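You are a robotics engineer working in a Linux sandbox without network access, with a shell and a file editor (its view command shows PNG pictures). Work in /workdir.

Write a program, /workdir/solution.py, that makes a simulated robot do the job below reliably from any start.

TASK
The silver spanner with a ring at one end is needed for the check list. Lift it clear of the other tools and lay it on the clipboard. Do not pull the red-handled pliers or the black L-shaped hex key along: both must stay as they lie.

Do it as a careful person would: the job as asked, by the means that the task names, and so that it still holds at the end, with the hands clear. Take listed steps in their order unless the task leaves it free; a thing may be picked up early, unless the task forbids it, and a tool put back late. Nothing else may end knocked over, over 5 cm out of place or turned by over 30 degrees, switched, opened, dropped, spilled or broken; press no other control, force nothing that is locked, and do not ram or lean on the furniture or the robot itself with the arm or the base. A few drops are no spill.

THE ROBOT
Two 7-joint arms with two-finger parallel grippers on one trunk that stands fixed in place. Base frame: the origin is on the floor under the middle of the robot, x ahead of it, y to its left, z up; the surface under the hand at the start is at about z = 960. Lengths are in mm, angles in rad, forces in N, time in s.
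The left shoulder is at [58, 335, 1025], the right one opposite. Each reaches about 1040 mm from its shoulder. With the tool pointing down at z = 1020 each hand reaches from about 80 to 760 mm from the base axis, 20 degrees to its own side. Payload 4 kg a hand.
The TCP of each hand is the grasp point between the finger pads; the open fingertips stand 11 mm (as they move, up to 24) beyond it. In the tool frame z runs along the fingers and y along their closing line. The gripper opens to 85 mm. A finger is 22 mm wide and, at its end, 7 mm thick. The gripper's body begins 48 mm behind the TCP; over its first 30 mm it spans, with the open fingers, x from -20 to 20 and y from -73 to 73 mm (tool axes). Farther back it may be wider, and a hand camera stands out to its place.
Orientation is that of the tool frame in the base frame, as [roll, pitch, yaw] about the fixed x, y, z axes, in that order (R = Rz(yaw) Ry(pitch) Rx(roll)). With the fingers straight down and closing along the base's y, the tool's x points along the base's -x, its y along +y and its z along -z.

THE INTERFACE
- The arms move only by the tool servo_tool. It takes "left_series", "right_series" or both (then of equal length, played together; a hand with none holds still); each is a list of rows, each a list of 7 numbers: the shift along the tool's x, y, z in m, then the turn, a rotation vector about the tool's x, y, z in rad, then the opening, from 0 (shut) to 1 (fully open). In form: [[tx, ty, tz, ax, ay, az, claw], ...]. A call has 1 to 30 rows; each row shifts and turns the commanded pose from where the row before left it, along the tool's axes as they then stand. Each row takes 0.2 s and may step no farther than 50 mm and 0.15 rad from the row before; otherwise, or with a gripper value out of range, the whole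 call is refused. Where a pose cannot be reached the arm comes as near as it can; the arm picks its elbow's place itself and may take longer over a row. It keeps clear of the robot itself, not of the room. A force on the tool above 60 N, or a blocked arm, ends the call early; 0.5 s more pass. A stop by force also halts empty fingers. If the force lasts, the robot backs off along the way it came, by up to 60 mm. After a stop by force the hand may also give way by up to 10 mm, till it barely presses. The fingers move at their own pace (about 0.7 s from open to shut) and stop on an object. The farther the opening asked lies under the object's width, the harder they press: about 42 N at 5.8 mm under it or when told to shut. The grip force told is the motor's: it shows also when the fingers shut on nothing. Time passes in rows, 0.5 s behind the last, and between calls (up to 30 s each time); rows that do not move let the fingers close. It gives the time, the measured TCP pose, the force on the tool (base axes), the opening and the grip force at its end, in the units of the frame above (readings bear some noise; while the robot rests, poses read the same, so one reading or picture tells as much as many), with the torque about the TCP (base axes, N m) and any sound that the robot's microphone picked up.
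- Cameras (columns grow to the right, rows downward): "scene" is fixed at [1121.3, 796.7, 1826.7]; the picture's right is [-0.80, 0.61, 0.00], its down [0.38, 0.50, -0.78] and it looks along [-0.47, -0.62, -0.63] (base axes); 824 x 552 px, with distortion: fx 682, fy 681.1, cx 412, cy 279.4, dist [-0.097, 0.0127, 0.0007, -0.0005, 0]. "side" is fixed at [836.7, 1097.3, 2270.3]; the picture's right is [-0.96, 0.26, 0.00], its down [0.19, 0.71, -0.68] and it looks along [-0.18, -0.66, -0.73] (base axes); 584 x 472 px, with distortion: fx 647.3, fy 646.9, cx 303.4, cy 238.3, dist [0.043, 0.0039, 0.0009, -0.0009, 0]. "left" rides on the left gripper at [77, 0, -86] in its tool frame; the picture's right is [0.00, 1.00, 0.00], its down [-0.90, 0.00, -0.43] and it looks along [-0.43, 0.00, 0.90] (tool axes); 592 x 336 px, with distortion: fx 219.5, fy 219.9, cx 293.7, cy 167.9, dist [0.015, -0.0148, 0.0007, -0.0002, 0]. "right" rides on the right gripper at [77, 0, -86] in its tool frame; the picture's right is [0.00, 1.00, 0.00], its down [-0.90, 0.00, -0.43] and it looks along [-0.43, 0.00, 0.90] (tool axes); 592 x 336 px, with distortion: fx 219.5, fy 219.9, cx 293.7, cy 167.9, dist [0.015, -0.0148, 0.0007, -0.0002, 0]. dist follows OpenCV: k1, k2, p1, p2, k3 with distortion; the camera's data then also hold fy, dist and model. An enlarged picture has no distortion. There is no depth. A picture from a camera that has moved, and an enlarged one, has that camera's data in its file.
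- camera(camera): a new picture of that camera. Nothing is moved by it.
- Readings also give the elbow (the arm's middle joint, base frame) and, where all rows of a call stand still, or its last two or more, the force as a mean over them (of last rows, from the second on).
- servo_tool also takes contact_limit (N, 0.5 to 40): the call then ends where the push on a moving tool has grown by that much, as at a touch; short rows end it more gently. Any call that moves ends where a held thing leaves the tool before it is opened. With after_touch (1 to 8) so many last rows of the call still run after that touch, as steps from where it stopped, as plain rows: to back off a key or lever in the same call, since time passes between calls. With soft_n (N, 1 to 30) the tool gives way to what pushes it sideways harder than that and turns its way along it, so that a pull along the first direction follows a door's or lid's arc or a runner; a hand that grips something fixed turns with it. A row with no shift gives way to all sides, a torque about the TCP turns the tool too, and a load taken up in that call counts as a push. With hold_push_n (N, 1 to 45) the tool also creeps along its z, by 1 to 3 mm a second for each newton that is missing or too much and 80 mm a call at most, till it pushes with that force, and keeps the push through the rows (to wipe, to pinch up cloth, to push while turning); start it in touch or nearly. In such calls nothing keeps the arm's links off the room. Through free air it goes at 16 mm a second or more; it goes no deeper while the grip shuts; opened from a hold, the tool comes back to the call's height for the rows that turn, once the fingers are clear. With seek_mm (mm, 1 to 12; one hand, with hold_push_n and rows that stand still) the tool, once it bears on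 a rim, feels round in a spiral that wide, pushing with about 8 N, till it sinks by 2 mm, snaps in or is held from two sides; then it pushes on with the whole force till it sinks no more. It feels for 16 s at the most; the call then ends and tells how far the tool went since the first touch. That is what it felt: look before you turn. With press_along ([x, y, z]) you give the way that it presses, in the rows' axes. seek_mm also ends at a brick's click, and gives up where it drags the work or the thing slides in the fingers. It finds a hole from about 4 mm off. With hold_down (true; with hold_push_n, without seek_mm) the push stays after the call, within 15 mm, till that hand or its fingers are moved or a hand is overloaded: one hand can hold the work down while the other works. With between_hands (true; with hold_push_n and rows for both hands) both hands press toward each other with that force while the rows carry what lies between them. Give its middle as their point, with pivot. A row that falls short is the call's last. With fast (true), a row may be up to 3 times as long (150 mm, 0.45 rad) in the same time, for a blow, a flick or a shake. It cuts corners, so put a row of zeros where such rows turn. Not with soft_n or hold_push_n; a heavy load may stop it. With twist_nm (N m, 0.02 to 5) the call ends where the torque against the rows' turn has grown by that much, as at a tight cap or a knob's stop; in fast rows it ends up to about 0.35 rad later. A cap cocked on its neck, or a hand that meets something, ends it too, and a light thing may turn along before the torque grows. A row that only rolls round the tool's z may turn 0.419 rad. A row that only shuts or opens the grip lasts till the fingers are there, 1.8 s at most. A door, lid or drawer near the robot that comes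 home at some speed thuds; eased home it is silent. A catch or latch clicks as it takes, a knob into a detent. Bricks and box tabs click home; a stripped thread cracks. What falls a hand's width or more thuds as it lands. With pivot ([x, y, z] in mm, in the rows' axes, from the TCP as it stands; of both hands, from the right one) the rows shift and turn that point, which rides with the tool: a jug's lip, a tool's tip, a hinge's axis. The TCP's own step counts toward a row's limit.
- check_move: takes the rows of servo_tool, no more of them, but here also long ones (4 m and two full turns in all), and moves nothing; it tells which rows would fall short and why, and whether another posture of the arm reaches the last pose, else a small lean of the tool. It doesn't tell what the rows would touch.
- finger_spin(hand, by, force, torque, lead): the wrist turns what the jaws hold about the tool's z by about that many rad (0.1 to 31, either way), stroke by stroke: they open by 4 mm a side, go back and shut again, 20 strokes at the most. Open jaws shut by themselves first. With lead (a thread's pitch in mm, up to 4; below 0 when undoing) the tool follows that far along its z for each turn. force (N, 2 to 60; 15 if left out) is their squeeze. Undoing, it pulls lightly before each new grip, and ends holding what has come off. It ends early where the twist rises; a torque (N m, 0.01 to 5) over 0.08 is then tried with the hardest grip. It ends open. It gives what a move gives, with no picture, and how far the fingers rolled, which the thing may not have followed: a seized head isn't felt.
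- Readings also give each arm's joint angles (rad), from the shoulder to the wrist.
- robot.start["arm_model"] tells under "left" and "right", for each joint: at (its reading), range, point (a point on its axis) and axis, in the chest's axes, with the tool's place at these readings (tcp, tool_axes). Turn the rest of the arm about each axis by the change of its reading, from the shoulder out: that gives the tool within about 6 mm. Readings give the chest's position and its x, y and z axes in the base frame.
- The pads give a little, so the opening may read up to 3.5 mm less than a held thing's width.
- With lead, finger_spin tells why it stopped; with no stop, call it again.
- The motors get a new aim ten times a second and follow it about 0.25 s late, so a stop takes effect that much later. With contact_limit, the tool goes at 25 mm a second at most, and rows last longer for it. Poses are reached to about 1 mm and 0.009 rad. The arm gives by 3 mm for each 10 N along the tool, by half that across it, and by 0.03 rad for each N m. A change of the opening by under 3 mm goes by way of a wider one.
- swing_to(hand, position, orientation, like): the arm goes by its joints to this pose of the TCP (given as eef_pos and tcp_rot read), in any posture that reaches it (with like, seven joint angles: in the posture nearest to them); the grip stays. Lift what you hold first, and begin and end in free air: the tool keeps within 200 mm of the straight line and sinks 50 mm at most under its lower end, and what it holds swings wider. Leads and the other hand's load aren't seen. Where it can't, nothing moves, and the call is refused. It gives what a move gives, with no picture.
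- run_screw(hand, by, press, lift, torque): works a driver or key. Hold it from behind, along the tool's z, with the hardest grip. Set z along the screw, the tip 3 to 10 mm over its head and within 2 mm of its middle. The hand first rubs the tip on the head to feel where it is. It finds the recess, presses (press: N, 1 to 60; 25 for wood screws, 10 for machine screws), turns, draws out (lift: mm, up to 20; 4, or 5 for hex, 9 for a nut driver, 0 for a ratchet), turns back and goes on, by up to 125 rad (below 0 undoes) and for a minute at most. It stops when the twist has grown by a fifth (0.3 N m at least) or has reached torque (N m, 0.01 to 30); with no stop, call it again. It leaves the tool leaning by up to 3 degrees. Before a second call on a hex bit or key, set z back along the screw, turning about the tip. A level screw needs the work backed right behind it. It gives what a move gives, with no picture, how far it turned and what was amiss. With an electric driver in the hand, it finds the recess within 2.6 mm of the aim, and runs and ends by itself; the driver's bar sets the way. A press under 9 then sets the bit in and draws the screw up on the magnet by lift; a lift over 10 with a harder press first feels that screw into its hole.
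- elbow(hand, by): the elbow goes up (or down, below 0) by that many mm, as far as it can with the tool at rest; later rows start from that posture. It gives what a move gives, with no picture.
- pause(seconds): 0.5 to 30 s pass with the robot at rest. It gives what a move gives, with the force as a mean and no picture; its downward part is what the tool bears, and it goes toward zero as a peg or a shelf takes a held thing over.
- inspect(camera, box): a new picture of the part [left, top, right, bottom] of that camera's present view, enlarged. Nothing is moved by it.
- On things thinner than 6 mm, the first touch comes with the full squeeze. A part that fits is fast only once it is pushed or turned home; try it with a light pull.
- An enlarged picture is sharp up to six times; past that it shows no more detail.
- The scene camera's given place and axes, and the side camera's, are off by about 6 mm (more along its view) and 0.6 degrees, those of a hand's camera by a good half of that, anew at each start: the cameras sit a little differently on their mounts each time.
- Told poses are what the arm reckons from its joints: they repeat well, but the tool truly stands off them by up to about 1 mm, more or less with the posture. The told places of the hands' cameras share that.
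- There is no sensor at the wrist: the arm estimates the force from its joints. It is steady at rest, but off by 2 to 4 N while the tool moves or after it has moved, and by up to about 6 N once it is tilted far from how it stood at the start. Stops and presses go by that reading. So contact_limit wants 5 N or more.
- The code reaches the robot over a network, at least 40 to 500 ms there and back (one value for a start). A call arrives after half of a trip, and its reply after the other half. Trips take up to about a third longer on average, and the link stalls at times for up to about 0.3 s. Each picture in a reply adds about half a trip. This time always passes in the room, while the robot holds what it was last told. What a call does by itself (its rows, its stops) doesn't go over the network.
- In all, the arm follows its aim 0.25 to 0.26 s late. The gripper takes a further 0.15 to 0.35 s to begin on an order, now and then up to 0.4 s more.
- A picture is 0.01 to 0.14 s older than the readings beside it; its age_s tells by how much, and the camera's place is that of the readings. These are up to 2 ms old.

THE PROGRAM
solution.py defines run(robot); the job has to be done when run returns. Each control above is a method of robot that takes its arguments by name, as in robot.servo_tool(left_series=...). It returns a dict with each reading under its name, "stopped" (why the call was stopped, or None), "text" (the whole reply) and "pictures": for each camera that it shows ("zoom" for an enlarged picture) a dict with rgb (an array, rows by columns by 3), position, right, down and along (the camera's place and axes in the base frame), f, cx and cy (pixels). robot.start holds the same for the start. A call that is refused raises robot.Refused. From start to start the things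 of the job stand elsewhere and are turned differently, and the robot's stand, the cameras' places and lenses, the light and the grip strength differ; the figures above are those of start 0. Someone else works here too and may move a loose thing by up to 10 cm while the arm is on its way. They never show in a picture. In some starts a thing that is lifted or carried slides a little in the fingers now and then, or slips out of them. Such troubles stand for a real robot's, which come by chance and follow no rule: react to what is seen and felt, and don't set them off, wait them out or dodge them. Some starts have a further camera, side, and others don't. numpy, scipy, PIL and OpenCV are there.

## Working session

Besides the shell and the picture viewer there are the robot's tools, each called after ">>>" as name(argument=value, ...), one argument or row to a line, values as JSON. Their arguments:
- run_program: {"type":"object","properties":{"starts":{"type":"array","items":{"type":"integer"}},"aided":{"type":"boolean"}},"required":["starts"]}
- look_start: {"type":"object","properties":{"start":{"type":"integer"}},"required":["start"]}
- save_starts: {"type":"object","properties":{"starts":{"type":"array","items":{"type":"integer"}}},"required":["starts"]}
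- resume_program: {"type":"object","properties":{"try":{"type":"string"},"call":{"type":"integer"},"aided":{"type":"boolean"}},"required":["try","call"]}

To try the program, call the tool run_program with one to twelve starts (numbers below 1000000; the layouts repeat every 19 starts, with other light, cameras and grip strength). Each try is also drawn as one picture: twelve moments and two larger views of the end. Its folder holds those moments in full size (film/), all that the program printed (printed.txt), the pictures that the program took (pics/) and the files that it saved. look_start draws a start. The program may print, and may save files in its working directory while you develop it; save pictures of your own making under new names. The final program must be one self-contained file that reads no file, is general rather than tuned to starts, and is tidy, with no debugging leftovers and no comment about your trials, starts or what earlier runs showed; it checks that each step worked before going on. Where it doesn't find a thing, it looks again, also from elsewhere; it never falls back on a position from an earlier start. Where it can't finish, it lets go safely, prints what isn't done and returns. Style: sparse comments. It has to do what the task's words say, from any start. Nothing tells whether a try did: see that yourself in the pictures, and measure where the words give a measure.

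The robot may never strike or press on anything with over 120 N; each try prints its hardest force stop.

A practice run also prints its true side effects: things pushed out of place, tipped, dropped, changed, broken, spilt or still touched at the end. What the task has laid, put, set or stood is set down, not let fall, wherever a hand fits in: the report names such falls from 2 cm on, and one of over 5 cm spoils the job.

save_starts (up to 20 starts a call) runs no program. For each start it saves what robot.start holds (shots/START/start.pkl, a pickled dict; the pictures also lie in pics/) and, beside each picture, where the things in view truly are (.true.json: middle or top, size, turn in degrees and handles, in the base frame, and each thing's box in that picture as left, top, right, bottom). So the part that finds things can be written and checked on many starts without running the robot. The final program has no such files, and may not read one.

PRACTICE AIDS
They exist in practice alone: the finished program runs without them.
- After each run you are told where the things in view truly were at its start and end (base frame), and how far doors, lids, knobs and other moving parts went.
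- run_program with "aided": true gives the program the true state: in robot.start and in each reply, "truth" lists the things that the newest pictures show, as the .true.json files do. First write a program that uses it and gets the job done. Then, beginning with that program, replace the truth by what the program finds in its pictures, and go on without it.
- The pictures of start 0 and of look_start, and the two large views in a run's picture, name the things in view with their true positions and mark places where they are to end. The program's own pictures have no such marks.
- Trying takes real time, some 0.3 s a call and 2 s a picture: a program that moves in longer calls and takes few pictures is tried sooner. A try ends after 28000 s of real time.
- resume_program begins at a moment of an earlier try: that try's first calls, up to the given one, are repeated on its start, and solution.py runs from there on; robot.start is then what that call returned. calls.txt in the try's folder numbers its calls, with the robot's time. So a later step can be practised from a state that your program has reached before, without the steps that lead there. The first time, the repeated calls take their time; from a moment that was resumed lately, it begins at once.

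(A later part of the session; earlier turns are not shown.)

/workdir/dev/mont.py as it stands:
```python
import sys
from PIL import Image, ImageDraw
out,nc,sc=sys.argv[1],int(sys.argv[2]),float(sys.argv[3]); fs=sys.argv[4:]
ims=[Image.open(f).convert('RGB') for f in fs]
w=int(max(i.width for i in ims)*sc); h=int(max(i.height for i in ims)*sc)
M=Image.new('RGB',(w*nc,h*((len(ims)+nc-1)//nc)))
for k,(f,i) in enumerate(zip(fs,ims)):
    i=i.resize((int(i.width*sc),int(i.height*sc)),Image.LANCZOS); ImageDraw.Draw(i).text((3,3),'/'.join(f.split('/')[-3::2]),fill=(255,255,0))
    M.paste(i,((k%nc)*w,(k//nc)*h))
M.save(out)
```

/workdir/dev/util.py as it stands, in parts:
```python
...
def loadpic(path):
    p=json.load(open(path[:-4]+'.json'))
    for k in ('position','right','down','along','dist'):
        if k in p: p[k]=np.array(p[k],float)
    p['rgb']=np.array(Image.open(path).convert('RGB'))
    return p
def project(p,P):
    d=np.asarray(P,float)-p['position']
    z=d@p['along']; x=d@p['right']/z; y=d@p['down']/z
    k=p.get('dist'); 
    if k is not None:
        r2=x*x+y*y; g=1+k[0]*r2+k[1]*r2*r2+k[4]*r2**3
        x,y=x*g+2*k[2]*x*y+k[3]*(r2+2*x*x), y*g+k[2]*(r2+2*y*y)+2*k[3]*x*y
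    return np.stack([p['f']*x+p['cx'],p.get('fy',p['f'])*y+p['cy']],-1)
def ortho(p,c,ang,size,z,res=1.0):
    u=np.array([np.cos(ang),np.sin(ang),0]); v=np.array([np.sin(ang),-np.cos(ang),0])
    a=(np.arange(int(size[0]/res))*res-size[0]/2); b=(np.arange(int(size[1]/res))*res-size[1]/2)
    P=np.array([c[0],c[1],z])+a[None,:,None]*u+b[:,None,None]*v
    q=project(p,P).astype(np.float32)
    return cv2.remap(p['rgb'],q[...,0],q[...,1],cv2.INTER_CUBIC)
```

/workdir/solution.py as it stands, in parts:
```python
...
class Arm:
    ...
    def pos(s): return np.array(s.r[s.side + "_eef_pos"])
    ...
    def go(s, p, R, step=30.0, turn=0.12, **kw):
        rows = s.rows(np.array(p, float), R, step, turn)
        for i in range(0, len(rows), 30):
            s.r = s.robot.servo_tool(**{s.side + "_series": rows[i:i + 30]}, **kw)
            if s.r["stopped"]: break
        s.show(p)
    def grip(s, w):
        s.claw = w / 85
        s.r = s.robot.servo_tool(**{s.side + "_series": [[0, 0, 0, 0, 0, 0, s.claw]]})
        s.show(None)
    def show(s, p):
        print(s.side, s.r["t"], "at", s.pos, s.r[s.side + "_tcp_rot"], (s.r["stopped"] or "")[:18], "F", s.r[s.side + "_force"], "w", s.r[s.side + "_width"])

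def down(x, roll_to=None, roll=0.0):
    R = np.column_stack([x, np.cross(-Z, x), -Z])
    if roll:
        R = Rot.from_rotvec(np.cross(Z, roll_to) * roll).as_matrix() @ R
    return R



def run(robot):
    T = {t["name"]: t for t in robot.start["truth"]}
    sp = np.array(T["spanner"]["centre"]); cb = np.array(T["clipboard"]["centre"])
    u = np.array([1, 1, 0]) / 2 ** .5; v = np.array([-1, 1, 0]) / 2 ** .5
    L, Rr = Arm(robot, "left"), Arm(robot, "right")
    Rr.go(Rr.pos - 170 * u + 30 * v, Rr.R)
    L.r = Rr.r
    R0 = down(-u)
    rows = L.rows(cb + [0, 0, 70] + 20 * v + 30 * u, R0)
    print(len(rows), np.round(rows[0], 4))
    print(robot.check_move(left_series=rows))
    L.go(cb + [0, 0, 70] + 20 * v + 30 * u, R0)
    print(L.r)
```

```bash
cd /workdir; cat > dev/kin.py <<'EOF'
class Chain:
    def __init__(self, start, side):
        m = start["arm_model"][side]
        A, o = np.array(start["chest axes"], float).T, np.array(start["chest position"], float)
        self.q0, self.range = np.array(m["at"]), np.array(m["range"])
        self.points = np.array(m["point"]) @ A.T + o
        self.axes = np.array(m["axis"]) @ A.T
        self.axes /= np.linalg.norm(self.axes, axis=1)[:, None]
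        self.tcp = A @ np.array(m["tcp"]) + o
        self.R = Rot.from_matrix(A @ np.array(m["tool_axes"]).T).as_matrix()

    def forward(self, q):
        turns = Rot.from_rotvec(self.axes * (q - self.q0)[:, None]).as_matrix()
        R, t, points, axes = np.eye(3), np.zeros(3), [], []
        for p, a, M in zip(self.points, self.axes, turns):
            points.append(R @ p + t)
            axes.append(R @ a)
            t = t + R @ (p - M @ p)
            R = R @ M
        return R @ self.tcp + t, R @ self.R, np.array(points), np.array(axes)

    def solve(self, q, p, R, steps=40):
        q = np.array(q, float)
        for _ in range(steps):
            p1, R1, points, axes = self.forward(q)
            e = np.r_[(p - p1) / 300, Rot.from_matrix(R @ R1.T).as_rotvec()]
            if np.abs(e).max() < 1e-3:
                return q
            J = np.hstack([np.cross(axes, p1 - points) / 300, axes]).T
            dq = J.T @ np.linalg.solve(J @ J.T + 1e-4 * np.eye(6), e)
            q += dq * min(1, 0.3 / np.abs(dq).max())
        return None
EOF
python3 - <<'EOF'
s=open('solution.py').read()
s=s[:s.index('def run(robot)')]+open('dev/kin.py').read()
s=s.replace('w", s.r[s.side + "_width"])','w", s.r[s.side + "_width"], s.r[s.side + "_joint angles"], [v for k, v in s.r.items() if "reach" in k])')
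s+='''
def run(robot):
    T = {t["name"]: t for t in robot.start["truth"]}
    sp = np.array(T["spanner"]["centre"]); cb = np.array(T["clipboard"]["centre"])
    u = np.array([1, 1, 0]) / 2 ** .5; v = np.array([-1, 1, 0]) / 2 ** .5
    L, Rr = Arm(robot, "left"), Arm(robot, "right")
    Rr.go(Rr.pos - 170 * u + 30 * v, Rr.R)
    L.r = Rr.r
    R0 = down(-u)
    K = Chain(robot.start, "left")
    p = np.array([450, 230, 1100.])
    q = K.solve([0.26, 0.4, 0, 1.3, 0, 1.5, 2.0], p, R0)
    print(np.round(q, 3))
    L.r = robot.swing_to(hand="left", position=list(p), orientation=list(Rot.from_matrix(R0).as_euler("xyz")), like=list(q))
    L.show(None)
    L.go(cb + [0, 0, 70] + 20 * v + 30 * u, R0)
    for w in (85, 40, 20, 0):
        L.grip(w)
        robot.camera(camera="left")
        robot.inspect(camera="left", box=[196, 170, 396, 283] if w < 50 else [146, 150, 446, 320])
    L.go(cb + [0, 0, 30] + 20 * v + 30 * u, R0, step=10)
    L.go(cb + [0, 0, 10] + 20 * v + 30 * u, R0, step=1, contact_limit=6)
    L.go(cb + [0, 0, 70] + 20 * v + 30 * u, R0)
    L.grip(85)
    Rl = Rot.from_rotvec(np.cross(Z, u) * 0.44).as_matrix() @ R0
    L.go(sp + [0, 0, 100] + 30 * u, Rl)
    robot.camera(camera="left")
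    robot.inspect(camera="left", box=[146, 60, 446, 280])
    for box in ([246, 60, 346, 140], [246, 130, 346, 210], [246, 200, 346, 280]):
        robot.inspect(camera="left", box=box)
    L.grip(18)
    g = sp - 22 * u
    L.go(g + [0, 0, 60], R0)
    robot.camera(camera="left")
    L.go(g + [0, 0, 40], R0, step=5)
    robot.camera(camera="left")
    L.grip(22)
    L.go(g + [0, 0, 12], R0, step=1, contact_limit=6)
    robot.camera(camera="left")
    L.go(L.pos + [0, 0, 1], L.R)
    L.grip(0)
    robot.camera(camera="left")
    L.go(L.pos + [0, 0, 36], L.R, step=8)
    robot.camera(camera="left")
    p = robot.start["pictures"]["scene"]
    d = L.pos - p["position"]; z = d @ p["along"]; c = np.array([p["cx"] + p["f"] * (d @ p["right"]) / z, p["cy"] + p["f"] * (d @ p["down"]) / z])
    robot.inspect(camera="scene", box=[int(c[0] - 70), int(c[1] - 50), int(c[0] + 70), int(c[1] + 50)])
    robot.camera(camera="scene")
    robot.camera(camera="right")
    L.go([*(cb - 22 * u)[:2], L.pos[2]], R0, step=20)
    robot.camera(camera="left")
    robot.camera(camera="scene")
    L.go([*(cb - 22 * u)[:2], 998], L.R, step=8)
    L.go([*(cb - 22 * u)[:2], 975], L.R, step=1, contact_limit=6)
    L.go(L.pos + [0, 0, 1], L.R, step=2)
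    L.grip(22)
    robot.camera(camera="left")
    L.go(L.pos - 40 * L.R[:, 2], L.R, step=10)
    L.grip(85)
    L.go(L.pos + 40 * Z, L.R, step=20)
    robot.camera(camera="left")
    robot.camera(camera="scene")
    c = np.array([531, 176, 0.])
    L.go(c + 0 * v + 1040 * Z, R0)
    L.grip(0)
    for z in (1090, 1040, 1020, 1005, 995):
        L.go(c - 30 * v + z * Z, R0)
        L.go(c - 130 * v + z * Z, R0, step=1.5, contact_limit=8)
        print("shelf", z, (L.pos - c) @ v)
'''
open('solution.py','w').write(s)
EOF
```

```text
(no output)
```

>>> run_program(
  starts=[3],
  aided=true,
)

```text
start 3: the program ran to its end; ended at 117 s after 67 calls; force stops 0; side effects: clipboard is still touched; picture: runs/005_start3/film.png
truly, at the start (base frame, mm): spanner middle [411.0, 84.0, 968.0], turned -135.0 degrees; clipboard middle [665.0, 254.0, 969.0], turned 135.0 degrees; pliers middle [436.0, 57.0, 972.0], turned -135.0 degrees; hex key middle [379.0, 116.0, 966.0], turned -135.0 degrees; blue carry tray middle [411.0, 84.0, 972.0], turned -135.0 degrees; green parts bin middle [575.0, -94.0, 1413.0], turned -135.0 degrees; top tool cabinet drawer middle [531.0, 176.0, 872.0], slid to 0.0 (shut 0.0, open 375.0); blue barrel cap middle [734.0, 25.0, 1369.0], turned 135.0 degrees; black parts bin middle [730.0, 62.0, 1413.0], turned -135.0 degrees; second tool cabinet drawer middle [531.0, 176.0, 779.0], slid to 0.0 (shut 0.0, open 375.0)
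truly, at the end (base frame, mm): spanner middle [652.0, 267.0, 968.0], turned -135.0 degrees; clipboard middle [651.0, 270.0, 969.0], turned 132.0 degrees; pliers middle [437.0, 57.0, 972.0], turned -135.0 degrees; hex key middle [379.0, 116.0, 966.0], turned -135.0 degrees; top tool cabinet drawer middle [531.0, 176.0, 872.0], slid to 0.0 (shut 0.0, open 375.0); blue carry tray middle [412.0, 84.0, 972.0], turned -135.0 degrees; second tool cabinet drawer middle [531.0, 176.0, 779.0], slid to 0.0 (shut 0.0, open 375.0); third tool cabinet drawer middle [531.0, 176.0, 685.0], slid to 0.0 (shut 0.0, open 375.0); green parts bin middle [575.0, -94.0, 1413.0], turned -135.0 degrees; fourth tool cabinet drawer middle [531.0, 176.0, 592.0], slid to 0.0 (shut 0.0, open 375.0); blue barrel cap middle [734.0, 25.0, 1369.0], turned 135.0 degrees; black parts bin middle [730.0, 62.0, 1413.0], turned -135.0 degrees
truly, parts that move: top tool cabinet drawer slides from 0 (shut) to 375 (open) mm: 0 at the start, 0 to 0 on the way, 0 at the end; second tool cabinet drawer slides from 0 (shut) to 375 (open) mm: 0 at the start, 0 to 0 on the way, 0 at the end; third tool cabinet drawer slides from 0 (shut) to 375 (open) mm: 0 at the start, 0 to 0 on the way, 0 at the end; fourth tool cabinet drawer slides from 0 (shut) to 375 (open) mm: 0 at the start, 0 to 0 on the way, 0 at the end
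0.127, 0.745, -0.059, 0.937, 0.04, 1.459, 2.183] []
left 69.8 at [650.  238.  990.6] [-3.14, 0.0, -2.358]  F [0.7, 0.6, 1.4] w 22.4 [0.127, 0.745, -0.059, 0.937, 0.04, 1.459, 2.183] []
left 71.9 at [ 649.3  238.1 1031.3] [-3.14, 0.0, -2.358]  F [-0.7, 0.7, 0.5] w 22.4 [0.127, 0.737, -0.063, 0.824, 0.042, 1.581, 2.183] []
left 73.8 at [ 649.4  238.1 1031. ] [-3.142, 0.0, -2.358]  F [-0.7, 0.9, 0.7] w 84.7 [0.127, 0.738, -0.063, 0.824, 0.042, 1.581, 2.183] []
left 74.9 at [ 649.2  237.6 1070.6] [-3.142, 0.0, -2.358]  F [-0.5, -0.1, 1.2] w 84.7 [0.131, 0.747, -0.065, 0.679, 0.044, 1.716, 2.185] []
left 77.3 at [ 531.   176.3 1040.8] [-3.14, 0.003, -2.358]  F [0.1, 0.8, 2.1] w 84.7 [0.246, 0.459, -0.112, 1.283, 0.052, 1.4, 2.004] []
left 79.6 at [ 531.5  176.5 1040.5] [-3.14, 0.0, -2.358]  F [-0.3, 0.6, 2.1] w 0.0 [0.244, 0.461, -0.112, 1.279, 0.051, 1.403, 2.005] []
left 80.7 at [ 552.1  154.5 1089. ] [-3.14, 0.0, -2.358]  F [-0.5, 0.7, 1.1] w 0.0 [0.281, 0.522, -0.115, 1.026, 0.058, 1.595, 1.979] []
left 88.5 at [ 570.7  137.5 1090.9] [3.138, 0.0, -2.349] stopped in row 30  F [1.3, -1.2, 1.4] w 0.0 [0.307, 0.593, -0.115, 0.899, 0.066, 1.656, 1.951] []
shelf 1090 -55.29575028878804
left 89.6 at [ 551.5  154.8 1040.6] [-3.138, 0.0, -2.358]  F [0.2, -0.4, 0.6] w 0.0 [0.267, 0.527, -0.129, 1.175, 0.065, 1.442, 1.97] []
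left 96.9 at [ 567.   138.2 1038.5] [3.134, -0.002, -2.355] stopped in row 29  F [-0.1, -0.6, 0.2] w 0.0 [0.293, 0.586, -0.131, 1.077, 0.075, 1.489, 1.944] []
shelf 1040 -52.18448045156721
left 97.8 at [ 551.8  154.6 1019.7] [-3.138, -0.002, -2.356]  F [0.0, -0.8, 0.9] w 0.0 [0.26, 0.538, -0.14, 1.223, 0.07, 1.382, 1.963] []
left 105.3 at [ 571.5  137.8 1014. ] [3.138, -0.002, -2.353] stopped in row 30  F [0.0, 0.6, 1.6] w 0.0 [0.284, 0.606, -0.14, 1.124, 0.08, 1.421, 1.941] []
shelf 1020 -55.649303679381276
left 106.2 at [ 551.3  154.4 1004.8] [3.14, -0.002, -2.355]  F [0.7, -0.6, 1.3] w 0.0 [0.257, 0.548, -0.147, 1.255, 0.079, 1.347, 1.955] []
left 114.6 at [ 584.6  123.2 1004.5] [3.138, 0.0, -2.353] stopped in row 5 ( F [0.0, 0.5, 0.8] w 0.0 [0.304, 0.656, -0.145, 1.066, 0.089, 1.429, 1.922] []
shelf 1005 -75.23616151824866
left 115.7 at [ 554.2  151.5 1001.8] [-3.133, 0.005, -2.354]  F [2.8, -3.0, 10.1] w 0.0 [0.255, 0.55, -0.157, 1.262, 0.086, 1.326, 1.946] []
left 117.3 at [ 554.2  151.6 1001.8] [3.14, 0.003, -2.354] stopped in row 5 ( F [0.9, 0.6, 1.9] w 0.0 [0.258, 0.557, -0.157, 1.25, 0.089, 1.342, 1.943] []
shelf 995 -33.658282784479695
```

```bash
cd /workdir/runs/005_start3; cut -c1-170 printed.txt | head -27; ls pics/*.png | tr '\n' ' ' | sed 's/pics\///g'; cd pics; python3 /workdir/dev/mont.py /tmp/m.png 3 1 $(ls *zoom.png | head -9)
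```

```text
right 1.9 at [ 233.2 -115.  1177.4] [3.14, 0.003, 3.141]  F [0.6, 0.0, -0.7] w 85.1 [0.815, -0.086, -0.063, 1.518, -0.005, 1.703, 2.262] []
[ 0.231  0.215 -0.021  1.44   0.005  1.487  2.104]
left 16.6 at [ 449.9  230.3 1099.8] [3.136, -0.004, -2.353]  F [0.0, 1.0, 1.1] w 85.1 [0.232, 0.218, -0.021, 1.436, 0.005, 1.492, 2.101] []
left 19.0 at [ 672.7  288.1 1040.6] [-3.138, 0.002, -2.356]  F [-1.0, 1.0, 1.6] w 85.1 [0.065, 0.794, 0.002, 0.681, -0.003, 1.663, 2.292] []
left 19.9 at [ 672.6  288.  1040.6] [-3.136, 0.004, -2.356]  F [-0.7, 1.0, 1.1] w 85.1 [0.066, 0.791, 0.002, 0.686, -0.002, 1.658, 2.292] []
left 22.0 at [ 672.6  288.  1040.6] [-3.136, 0.004, -2.356]  F [-0.6, 0.9, 1.4] w 40.5 [0.066, 0.791, 0.002, 0.686, -0.002, 1.658, 2.292] []
left 23.9 at [ 672.6  288.  1040.7] [-3.136, 0.004, -2.356]  F [-0.5, 0.8, 1.1] w 20.3 [0.066, 0.791, 0.002, 0.686, -0.002, 1.658, 2.292] []
left 25.9 at [ 672.6  288.  1040.7] [-3.136, 0.004, -2.356]  F [-0.6, 0.7, 1.2] w 0.0 [0.066, 0.791, 0.002, 0.686, -0.002, 1.658, 2.292] []
left 28.2 at [671.4 290.  998.1] [-3.138, 0.002, -2.356]  F [-0.6, 0.2, 1.4] w 0.0 [0.061, 0.785, -0.005, 0.833, 0.003, 1.52, 2.292] []
left 32.3 at [671.8 289.5 987.6] [3.14, -0.002, -2.356] stopped in row 17  F [-0.4, -0.3, 2.2] w 0.0 [0.075, 0.794, 0.028, 0.846, -0.021, 1.503, 2.304] []
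left 33.4 at [ 672.4  289.5 1038.9] [3.14, -0.002, -2.356]  F [1.1, -0.6, -0.1] w 0.0 [0.072, 0.798, 0.023, 0.679, -0.017, 1.667, 2.3] []
left 35.3 at [ 672.4  289.7 1039.1] [3.14, -0.002, -2.356]  F [0.7, -0.4, 1.3] w 84.7 [0.072, 0.798, 0.023, 0.677, -0.017, 1.669, 2.3] []
left 38.2 at [ 431.2  106.  1068.4] [3.14, -0.431, -2.355]  F [0.9, 0.1, 1.3] w 84.7 [0.188, 0.429, -0.14, 1.333, -0.325, 1.583, 2.061] []
left 41.6 at [ 431.3  106.4 1067.7] [3.14, -0.438, -2.354]  F [0.7, 0.4, 1.4] w 17.7 [0.183, 0.433, -0.141, 1.333, -0.328, 1.585, 2.066] []
left 43.1 at [ 395.5   68.2 1027.4] [3.141, 0.0, -2.356]  F [0.3, 0.1, 0.9] w 17.7 [0.555, 0.305, -0.143, 1.557, 0.045, 1.281, 1.653] []
left 44.9 at [ 395.4   67.8 1008. ] [-3.142, -0.002, -2.358]  F [-0.6, 0.5, 1.2] w 17.7 [0.552, 0.321, -0.147, 1.6, 0.047, 1.222, 1.651] []
left 46.4 at [ 395.4   67.9 1008.3] [-3.14, -0.002, -2.358]  F [-0.8, 0.4, 1.4] w 21.7 [0.552, 0.319, -0.147, 1.6, 0.047, 1.222, 1.651] []
left 52.0 at [395.  68. 988.] [-3.142, -0.002, -2.358] stopped in row 25  F [-0.3, 1.4, 2.5] w 21.7 [0.55, 0.339, -0.148, 1.646, 0.052, 1.162, 1.646] []
left 53.2 at [394.9  68.  989.1] [-3.14, -0.002, -2.358]  F [-0.4, 1.1, 1.3] w 21.7 [0.55, 0.337, -0.148, 1.644, 0.052, 1.164, 1.646] []
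left 54.5 at [394.9  68.  989.1] [-3.14, -0.002, -2.358]  F [-1.0, 1.3, 1.2] w 14.8 [0.55, 0.337, -0.148, 1.644, 0.052, 1.164, 1.646] []
left 56.5 at [ 395.    68.4 1025.5] [-3.14, -0.002, -2.358]  F [-0.1, 0.0, -1.2] w 14.8 [0.545, 0.307, -0.155, 1.564, 0.047, 1.274, 1.651] []
left 61.8 at [ 650.3  238.6 1024.3] [-3.14, 0.002, -2.358]  F [-0.3, 0.4, -0.8] w 14.8 [0.131, 0.737, -0.051, 0.845, 0.035, 1.559, 2.189] []
left 63.9 at [649.7 238.  998.1] [-3.14, 0.005, -2.358]  F [0.4, 0.2, 1.4] w 14.8 [0.131, 0.738, -0.056, 0.925, 0.04, 1.475, 2.183] []
left 67.3 at [650.  238.  990.1] [-3.142, 0.002, -2.358] stopped in row 14  F [0.6, 0.5, 2.4] w 14.4 [0.129, 0.744, -0.058, 0.941, 0.042, 1.456, 2.182] []
left 68.3 at [650.  238.1 990.6] [-3.14, 0.0, -2.358]  F [0.3, 0.5, 0.8] w 14.4 [0.127, 0.745, -0.059, 0.937, 0.04, 1.459, 2.183] []
left 69.8 at [650.  238.  990.6] [-3.14, 0.0, -2.358]  F [0.7, 0.6, 1.4] w 22.4 [0.127, 0.745, -0.059, 0.937, 0.04, 1.459, 2.183] []
left 71.9 at [ 649.3  238.1 1031.3] [-3.14, 0.0, -2.358]  F [-0.7, 0.7, 0.5] w 22.4 [0.127, 0.737, -0.063, 0.824, 0.042, 1.581, 2.183] []
000_left.png 000_right.png 000_scene.png 000_side.png 006_left.png 007_zoom.png 010_left.png 011_zoom.png 013_left.png 014_zoom.png 016_left.png 017_zoom.png 025_left.png 027_zoom.png 028_zoom.png 029_zoom.png 030_zoom.png 033_left.png 036_left.png 040_left.png 043_left.png 045_left.png 046_zoom.png 047_scene.png 048_right.png 050_left.png 051_scene.png 057_left.png 062_left.png 063_scene.png 
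```

View /tmp/m.png

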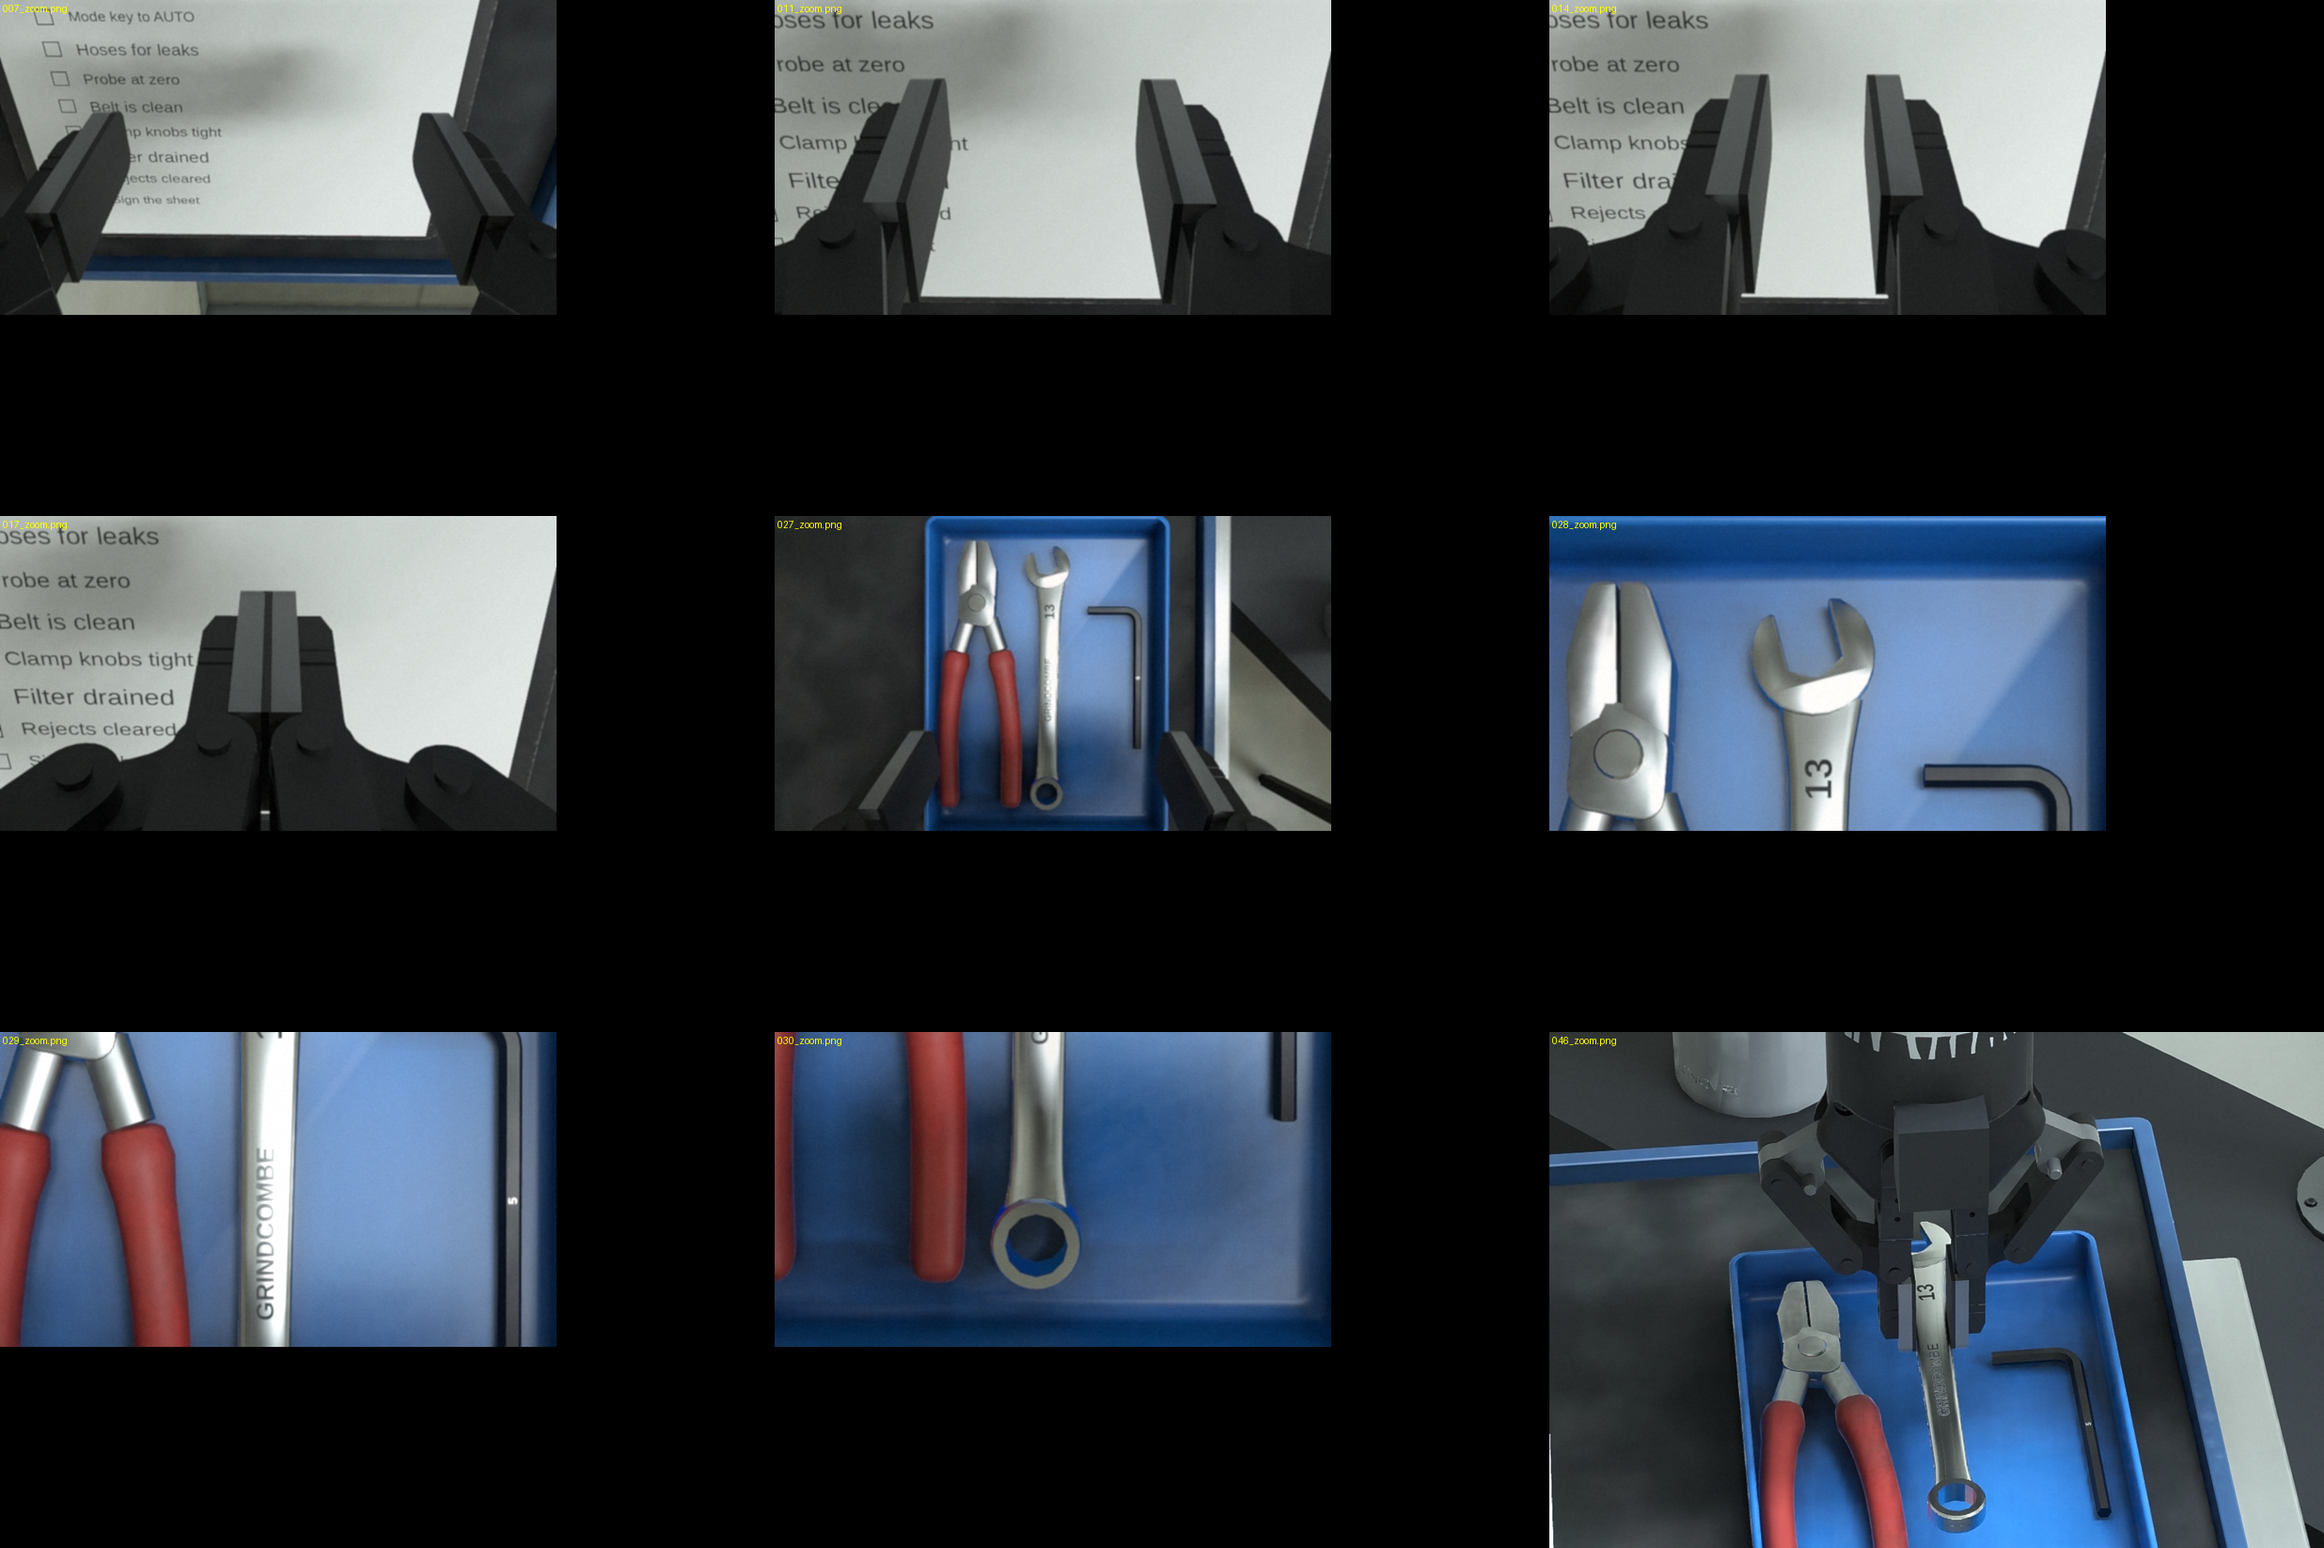

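```bash
cd /workdir/dev; python3 -c "
from util import *
d='/workdir/runs/005_start3/pics/'
sp=np.array([411,84,968.])
ims=[]
for n in ('027','028','029','030'):
    p=loadpic(d+n+'_zoom.png'); 
    im=ortho(p,sp,np.radians(-135),(220,130),968.5,0.125)
    ims.append(im)
M=ims[0].copy()
for im in ims[1:]:
    m=cv2.erode((im.sum(2)>0).astype(np.uint8),np.ones((9,9)))>0
    M[m]=im[m]
np.save('/tmp/M.npy',M)
M=M.copy()
for k in range(-110,111,10):
    x=int((k+110)*8); cv2.line(M,(x,0),(x,1040),(255,255,0) if k else (255,0,0),1); cv2.putText(M,str(k),(x+2,12),0,0.4,(255,255,0))
for k in range(-60,61,10):
    y=int((k+65)*8); cv2.line(M,(0,y),(1760,y),(255,255,0) if k else (255,0,0),1); cv2.putText(M,str(k),(2,y-2),0,0.4,(255,255,0))
Image.fromarray(M).save('/tmp/o.png')
"
```

```text
(no output)
```

View /tmp/o.png

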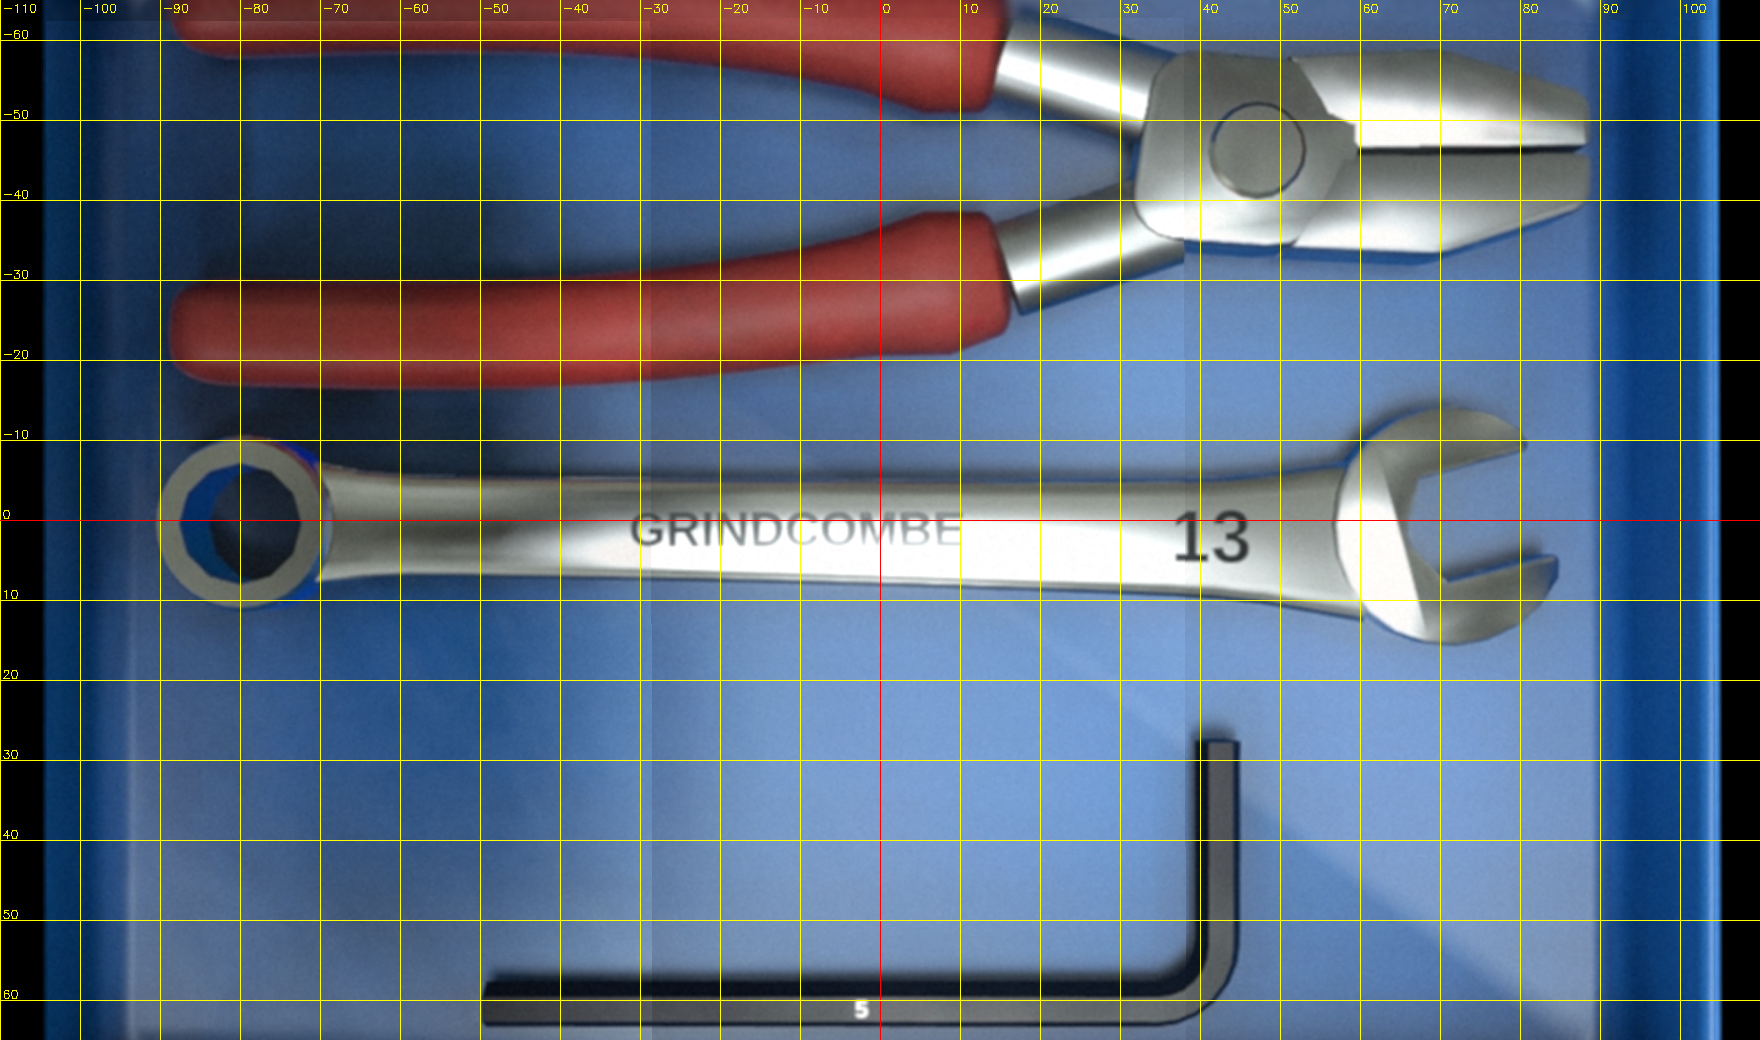

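```bash
cd /workdir/dev; cat > fing.py <<'EOF'
from util import *
from scipy.spatial.transform import Rotation as Rot
from scipy.optimize import least_squares
d='/workdir/runs/005_start3/pics/'
pos=np.array([672.6,288,1040.65]); R=Rot.from_euler('xyz',[-3.136,0.004,-2.356]).as_matrix()
out=[]
for n,w in (('007',85.1),('011',40.5),('014',20.3),('017',0)):
    p=loadpic(d+n+'_zoom.png')
    print(n,p['f'],p['cx'],p['cy'],np.round(R.T@(p['position']-pos),2),np.round(R.T@p['along'],4),np.round(R.T@p['right'],4))
    g=p['rgb'].mean(2); m=g<120
    # back-project silhouette onto the plane x=11 of the tool
    ys=np.arange(-70,70,0.1); zs=np.arange(30,-15,-0.1)
    P=pos+11*R[:,0]+ys[None,:,None]*R[:,1]+zs[:,None,None]*R[:,2]
    q=project(p,P).astype(np.float32); im=cv2.remap(p['rgb'],q[...,0],q[...,1],cv2.INTER_CUBIC).copy()
    for k in range(-70,70,5): cv2.line(im,((k+70)*10,0),((k+70)*10,450),(255,255,0) if k else (255,0,0),1); cv2.putText(im,str(k),((k+70)*10+2,12),0,0.4,(255,0,0))
    for k in range(30,-15,-5): cv2.line(im,(0,(30-k)*10),(1400,(30-k)*10),(255,255,0),1); cv2.putText(im,str(k),(2,(30-k)*10-2),0,0.4,(255,0,0))
    out.append(im[:330] if w<80 else im[120:])
Image.fromarray(np.vstack(out)).save('/tmp/o.png')
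EOF
python3 fing.py
```

```text
007 433.7 291.2 35.2 [ 77.37   1.02 -85.97] [-4.304e-01  4.000e-04  9.026e-01] [ 4.e-04  1.e+00 -3.e-04]
011 651.3 289.1 -5.6 [ 77.37   1.02 -85.87] [-4.304e-01  6.000e-04  9.026e-01] [ 5.e-04  1.e+00 -4.e-04]
014 651.3 289.1 -5.6 [ 77.37   1.02 -85.87] [-4.304e-01  6.000e-04  9.026e-01] [ 5.e-04  1.e+00 -4.e-04]
017 651.3 289.1 -5.6 [ 77.37   1.02 -85.87] [-4.304e-01  6.000e-04  9.026e-01] [ 5.e-04  1.e+00 -4.e-04]
```

View /tmp/o.png

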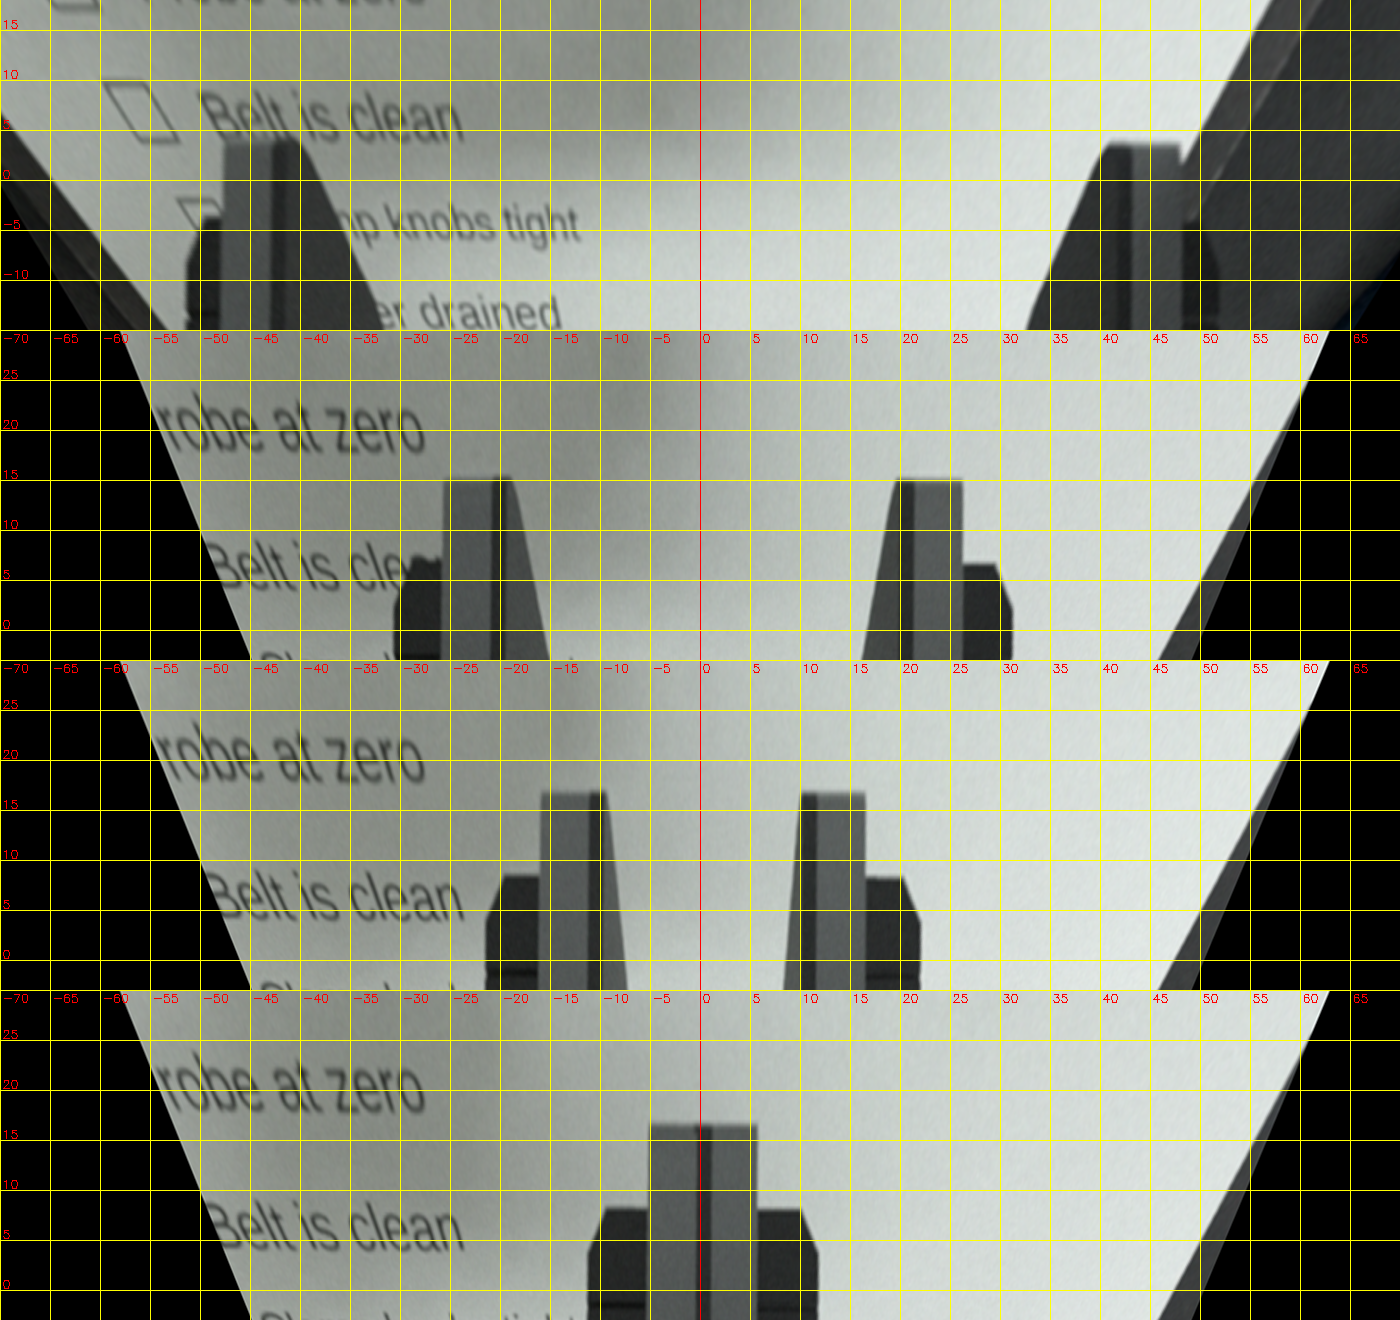

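>>> save_starts(
  starts=[19,20,21,22,23,24,25,26,27,28,29,30,31,32,33,34,35,36,37,42],
)

```text
shots/19: start.pkl, pics/000_scene.true.json, pics/000_right.true.json, pics/000_left.true.json, pics/000_side.true.json
shots/20: start.pkl, pics/000_scene.true.json, pics/000_right.true.json, pics/000_left.true.json, pics/000_side.true.json
shots/21: start.pkl, pics/000_scene.true.json, pics/000_right.true.json, pics/000_left.true.json, pics/000_side.true.json
shots/22: start.pkl, pics/000_scene.true.json, pics/000_right.true.json, pics/000_left.true.json, pics/000_side.true.json
shots/23: start.pkl, pics/000_scene.true.json, pics/000_right.true.json, pics/000_left.true.json, pics/000_side.true.json
shots/24: start.pkl, pics/000_scene.true.json, pics/000_right.true.json, pics/000_left.true.json, pics/000_side.true.json
shots/25: start.pkl, pics/000_scene.true.json, pics/000_right.true.json, pics/000_left.true.json, pics/000_side.true.json
shots/26: start.pkl, pics/000_scene.true.json, pics/000_right.true.json, pics/000_left.true.json, pics/000_side.true.json
shots/27: start.pkl, pics/000_scene.true.json, pics/000_right.true.json, pics/000_left.true.json, pics/000_side.true.json
shots/28: start.pkl, pics/000_scene.true.json, pics/000_right.true.json, pics/000_left.true.json, pics/000_side.true.json
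shots/29: start.pkl, pics/000_scene.true.json, pics/000_right.true.json, pics/000_left.true.json, pics/000_side.true.json
shots/30: start.pkl, pics/000_scene.true.json, pics/000_right.true.json, pics/000_left.true.json, pics/000_side.true.json
shots/31: start.pkl, pics/000_scene.true.json, pics/000_right.true.json, pics/000_left.true.json, pics/000_side.true.json
shots/32: start.pkl, pics/000_scene.true.json, pics/000_right.true.json, pics/000_left.true.json, pics/000_side.true.json
shots/33: start.pkl, pics/000_scene.true.json, pics/000_right.true.json, pics/000_left.true.json, pics/000_side.true.json
shots/34: start.pkl, pics/000_scene.true.json, pics/000_right.true.json, pics/000_left.true.json, pics/000_side.true.json
shots/35: start.pkl, pics/000_scene.true.json, pics/000_right.true.json, pics/000_left.true.json, pics/000_side.true.json
shots/36: start.pkl, pics/000_scene.true.json, pics/000_right.true.json, pics/000_left.true.json, pics/000_side.true.json
shots/37: start.pkl, pics/000_scene.true.json, pics/000_right.true.json, pics/000_left.true.json, pics/000_side.true.json
shots/42: start.pkl, pics/000_scene.true.json, pics/000_right.true.json, pics/000_left.true.json, pics/000_side.true.json
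```

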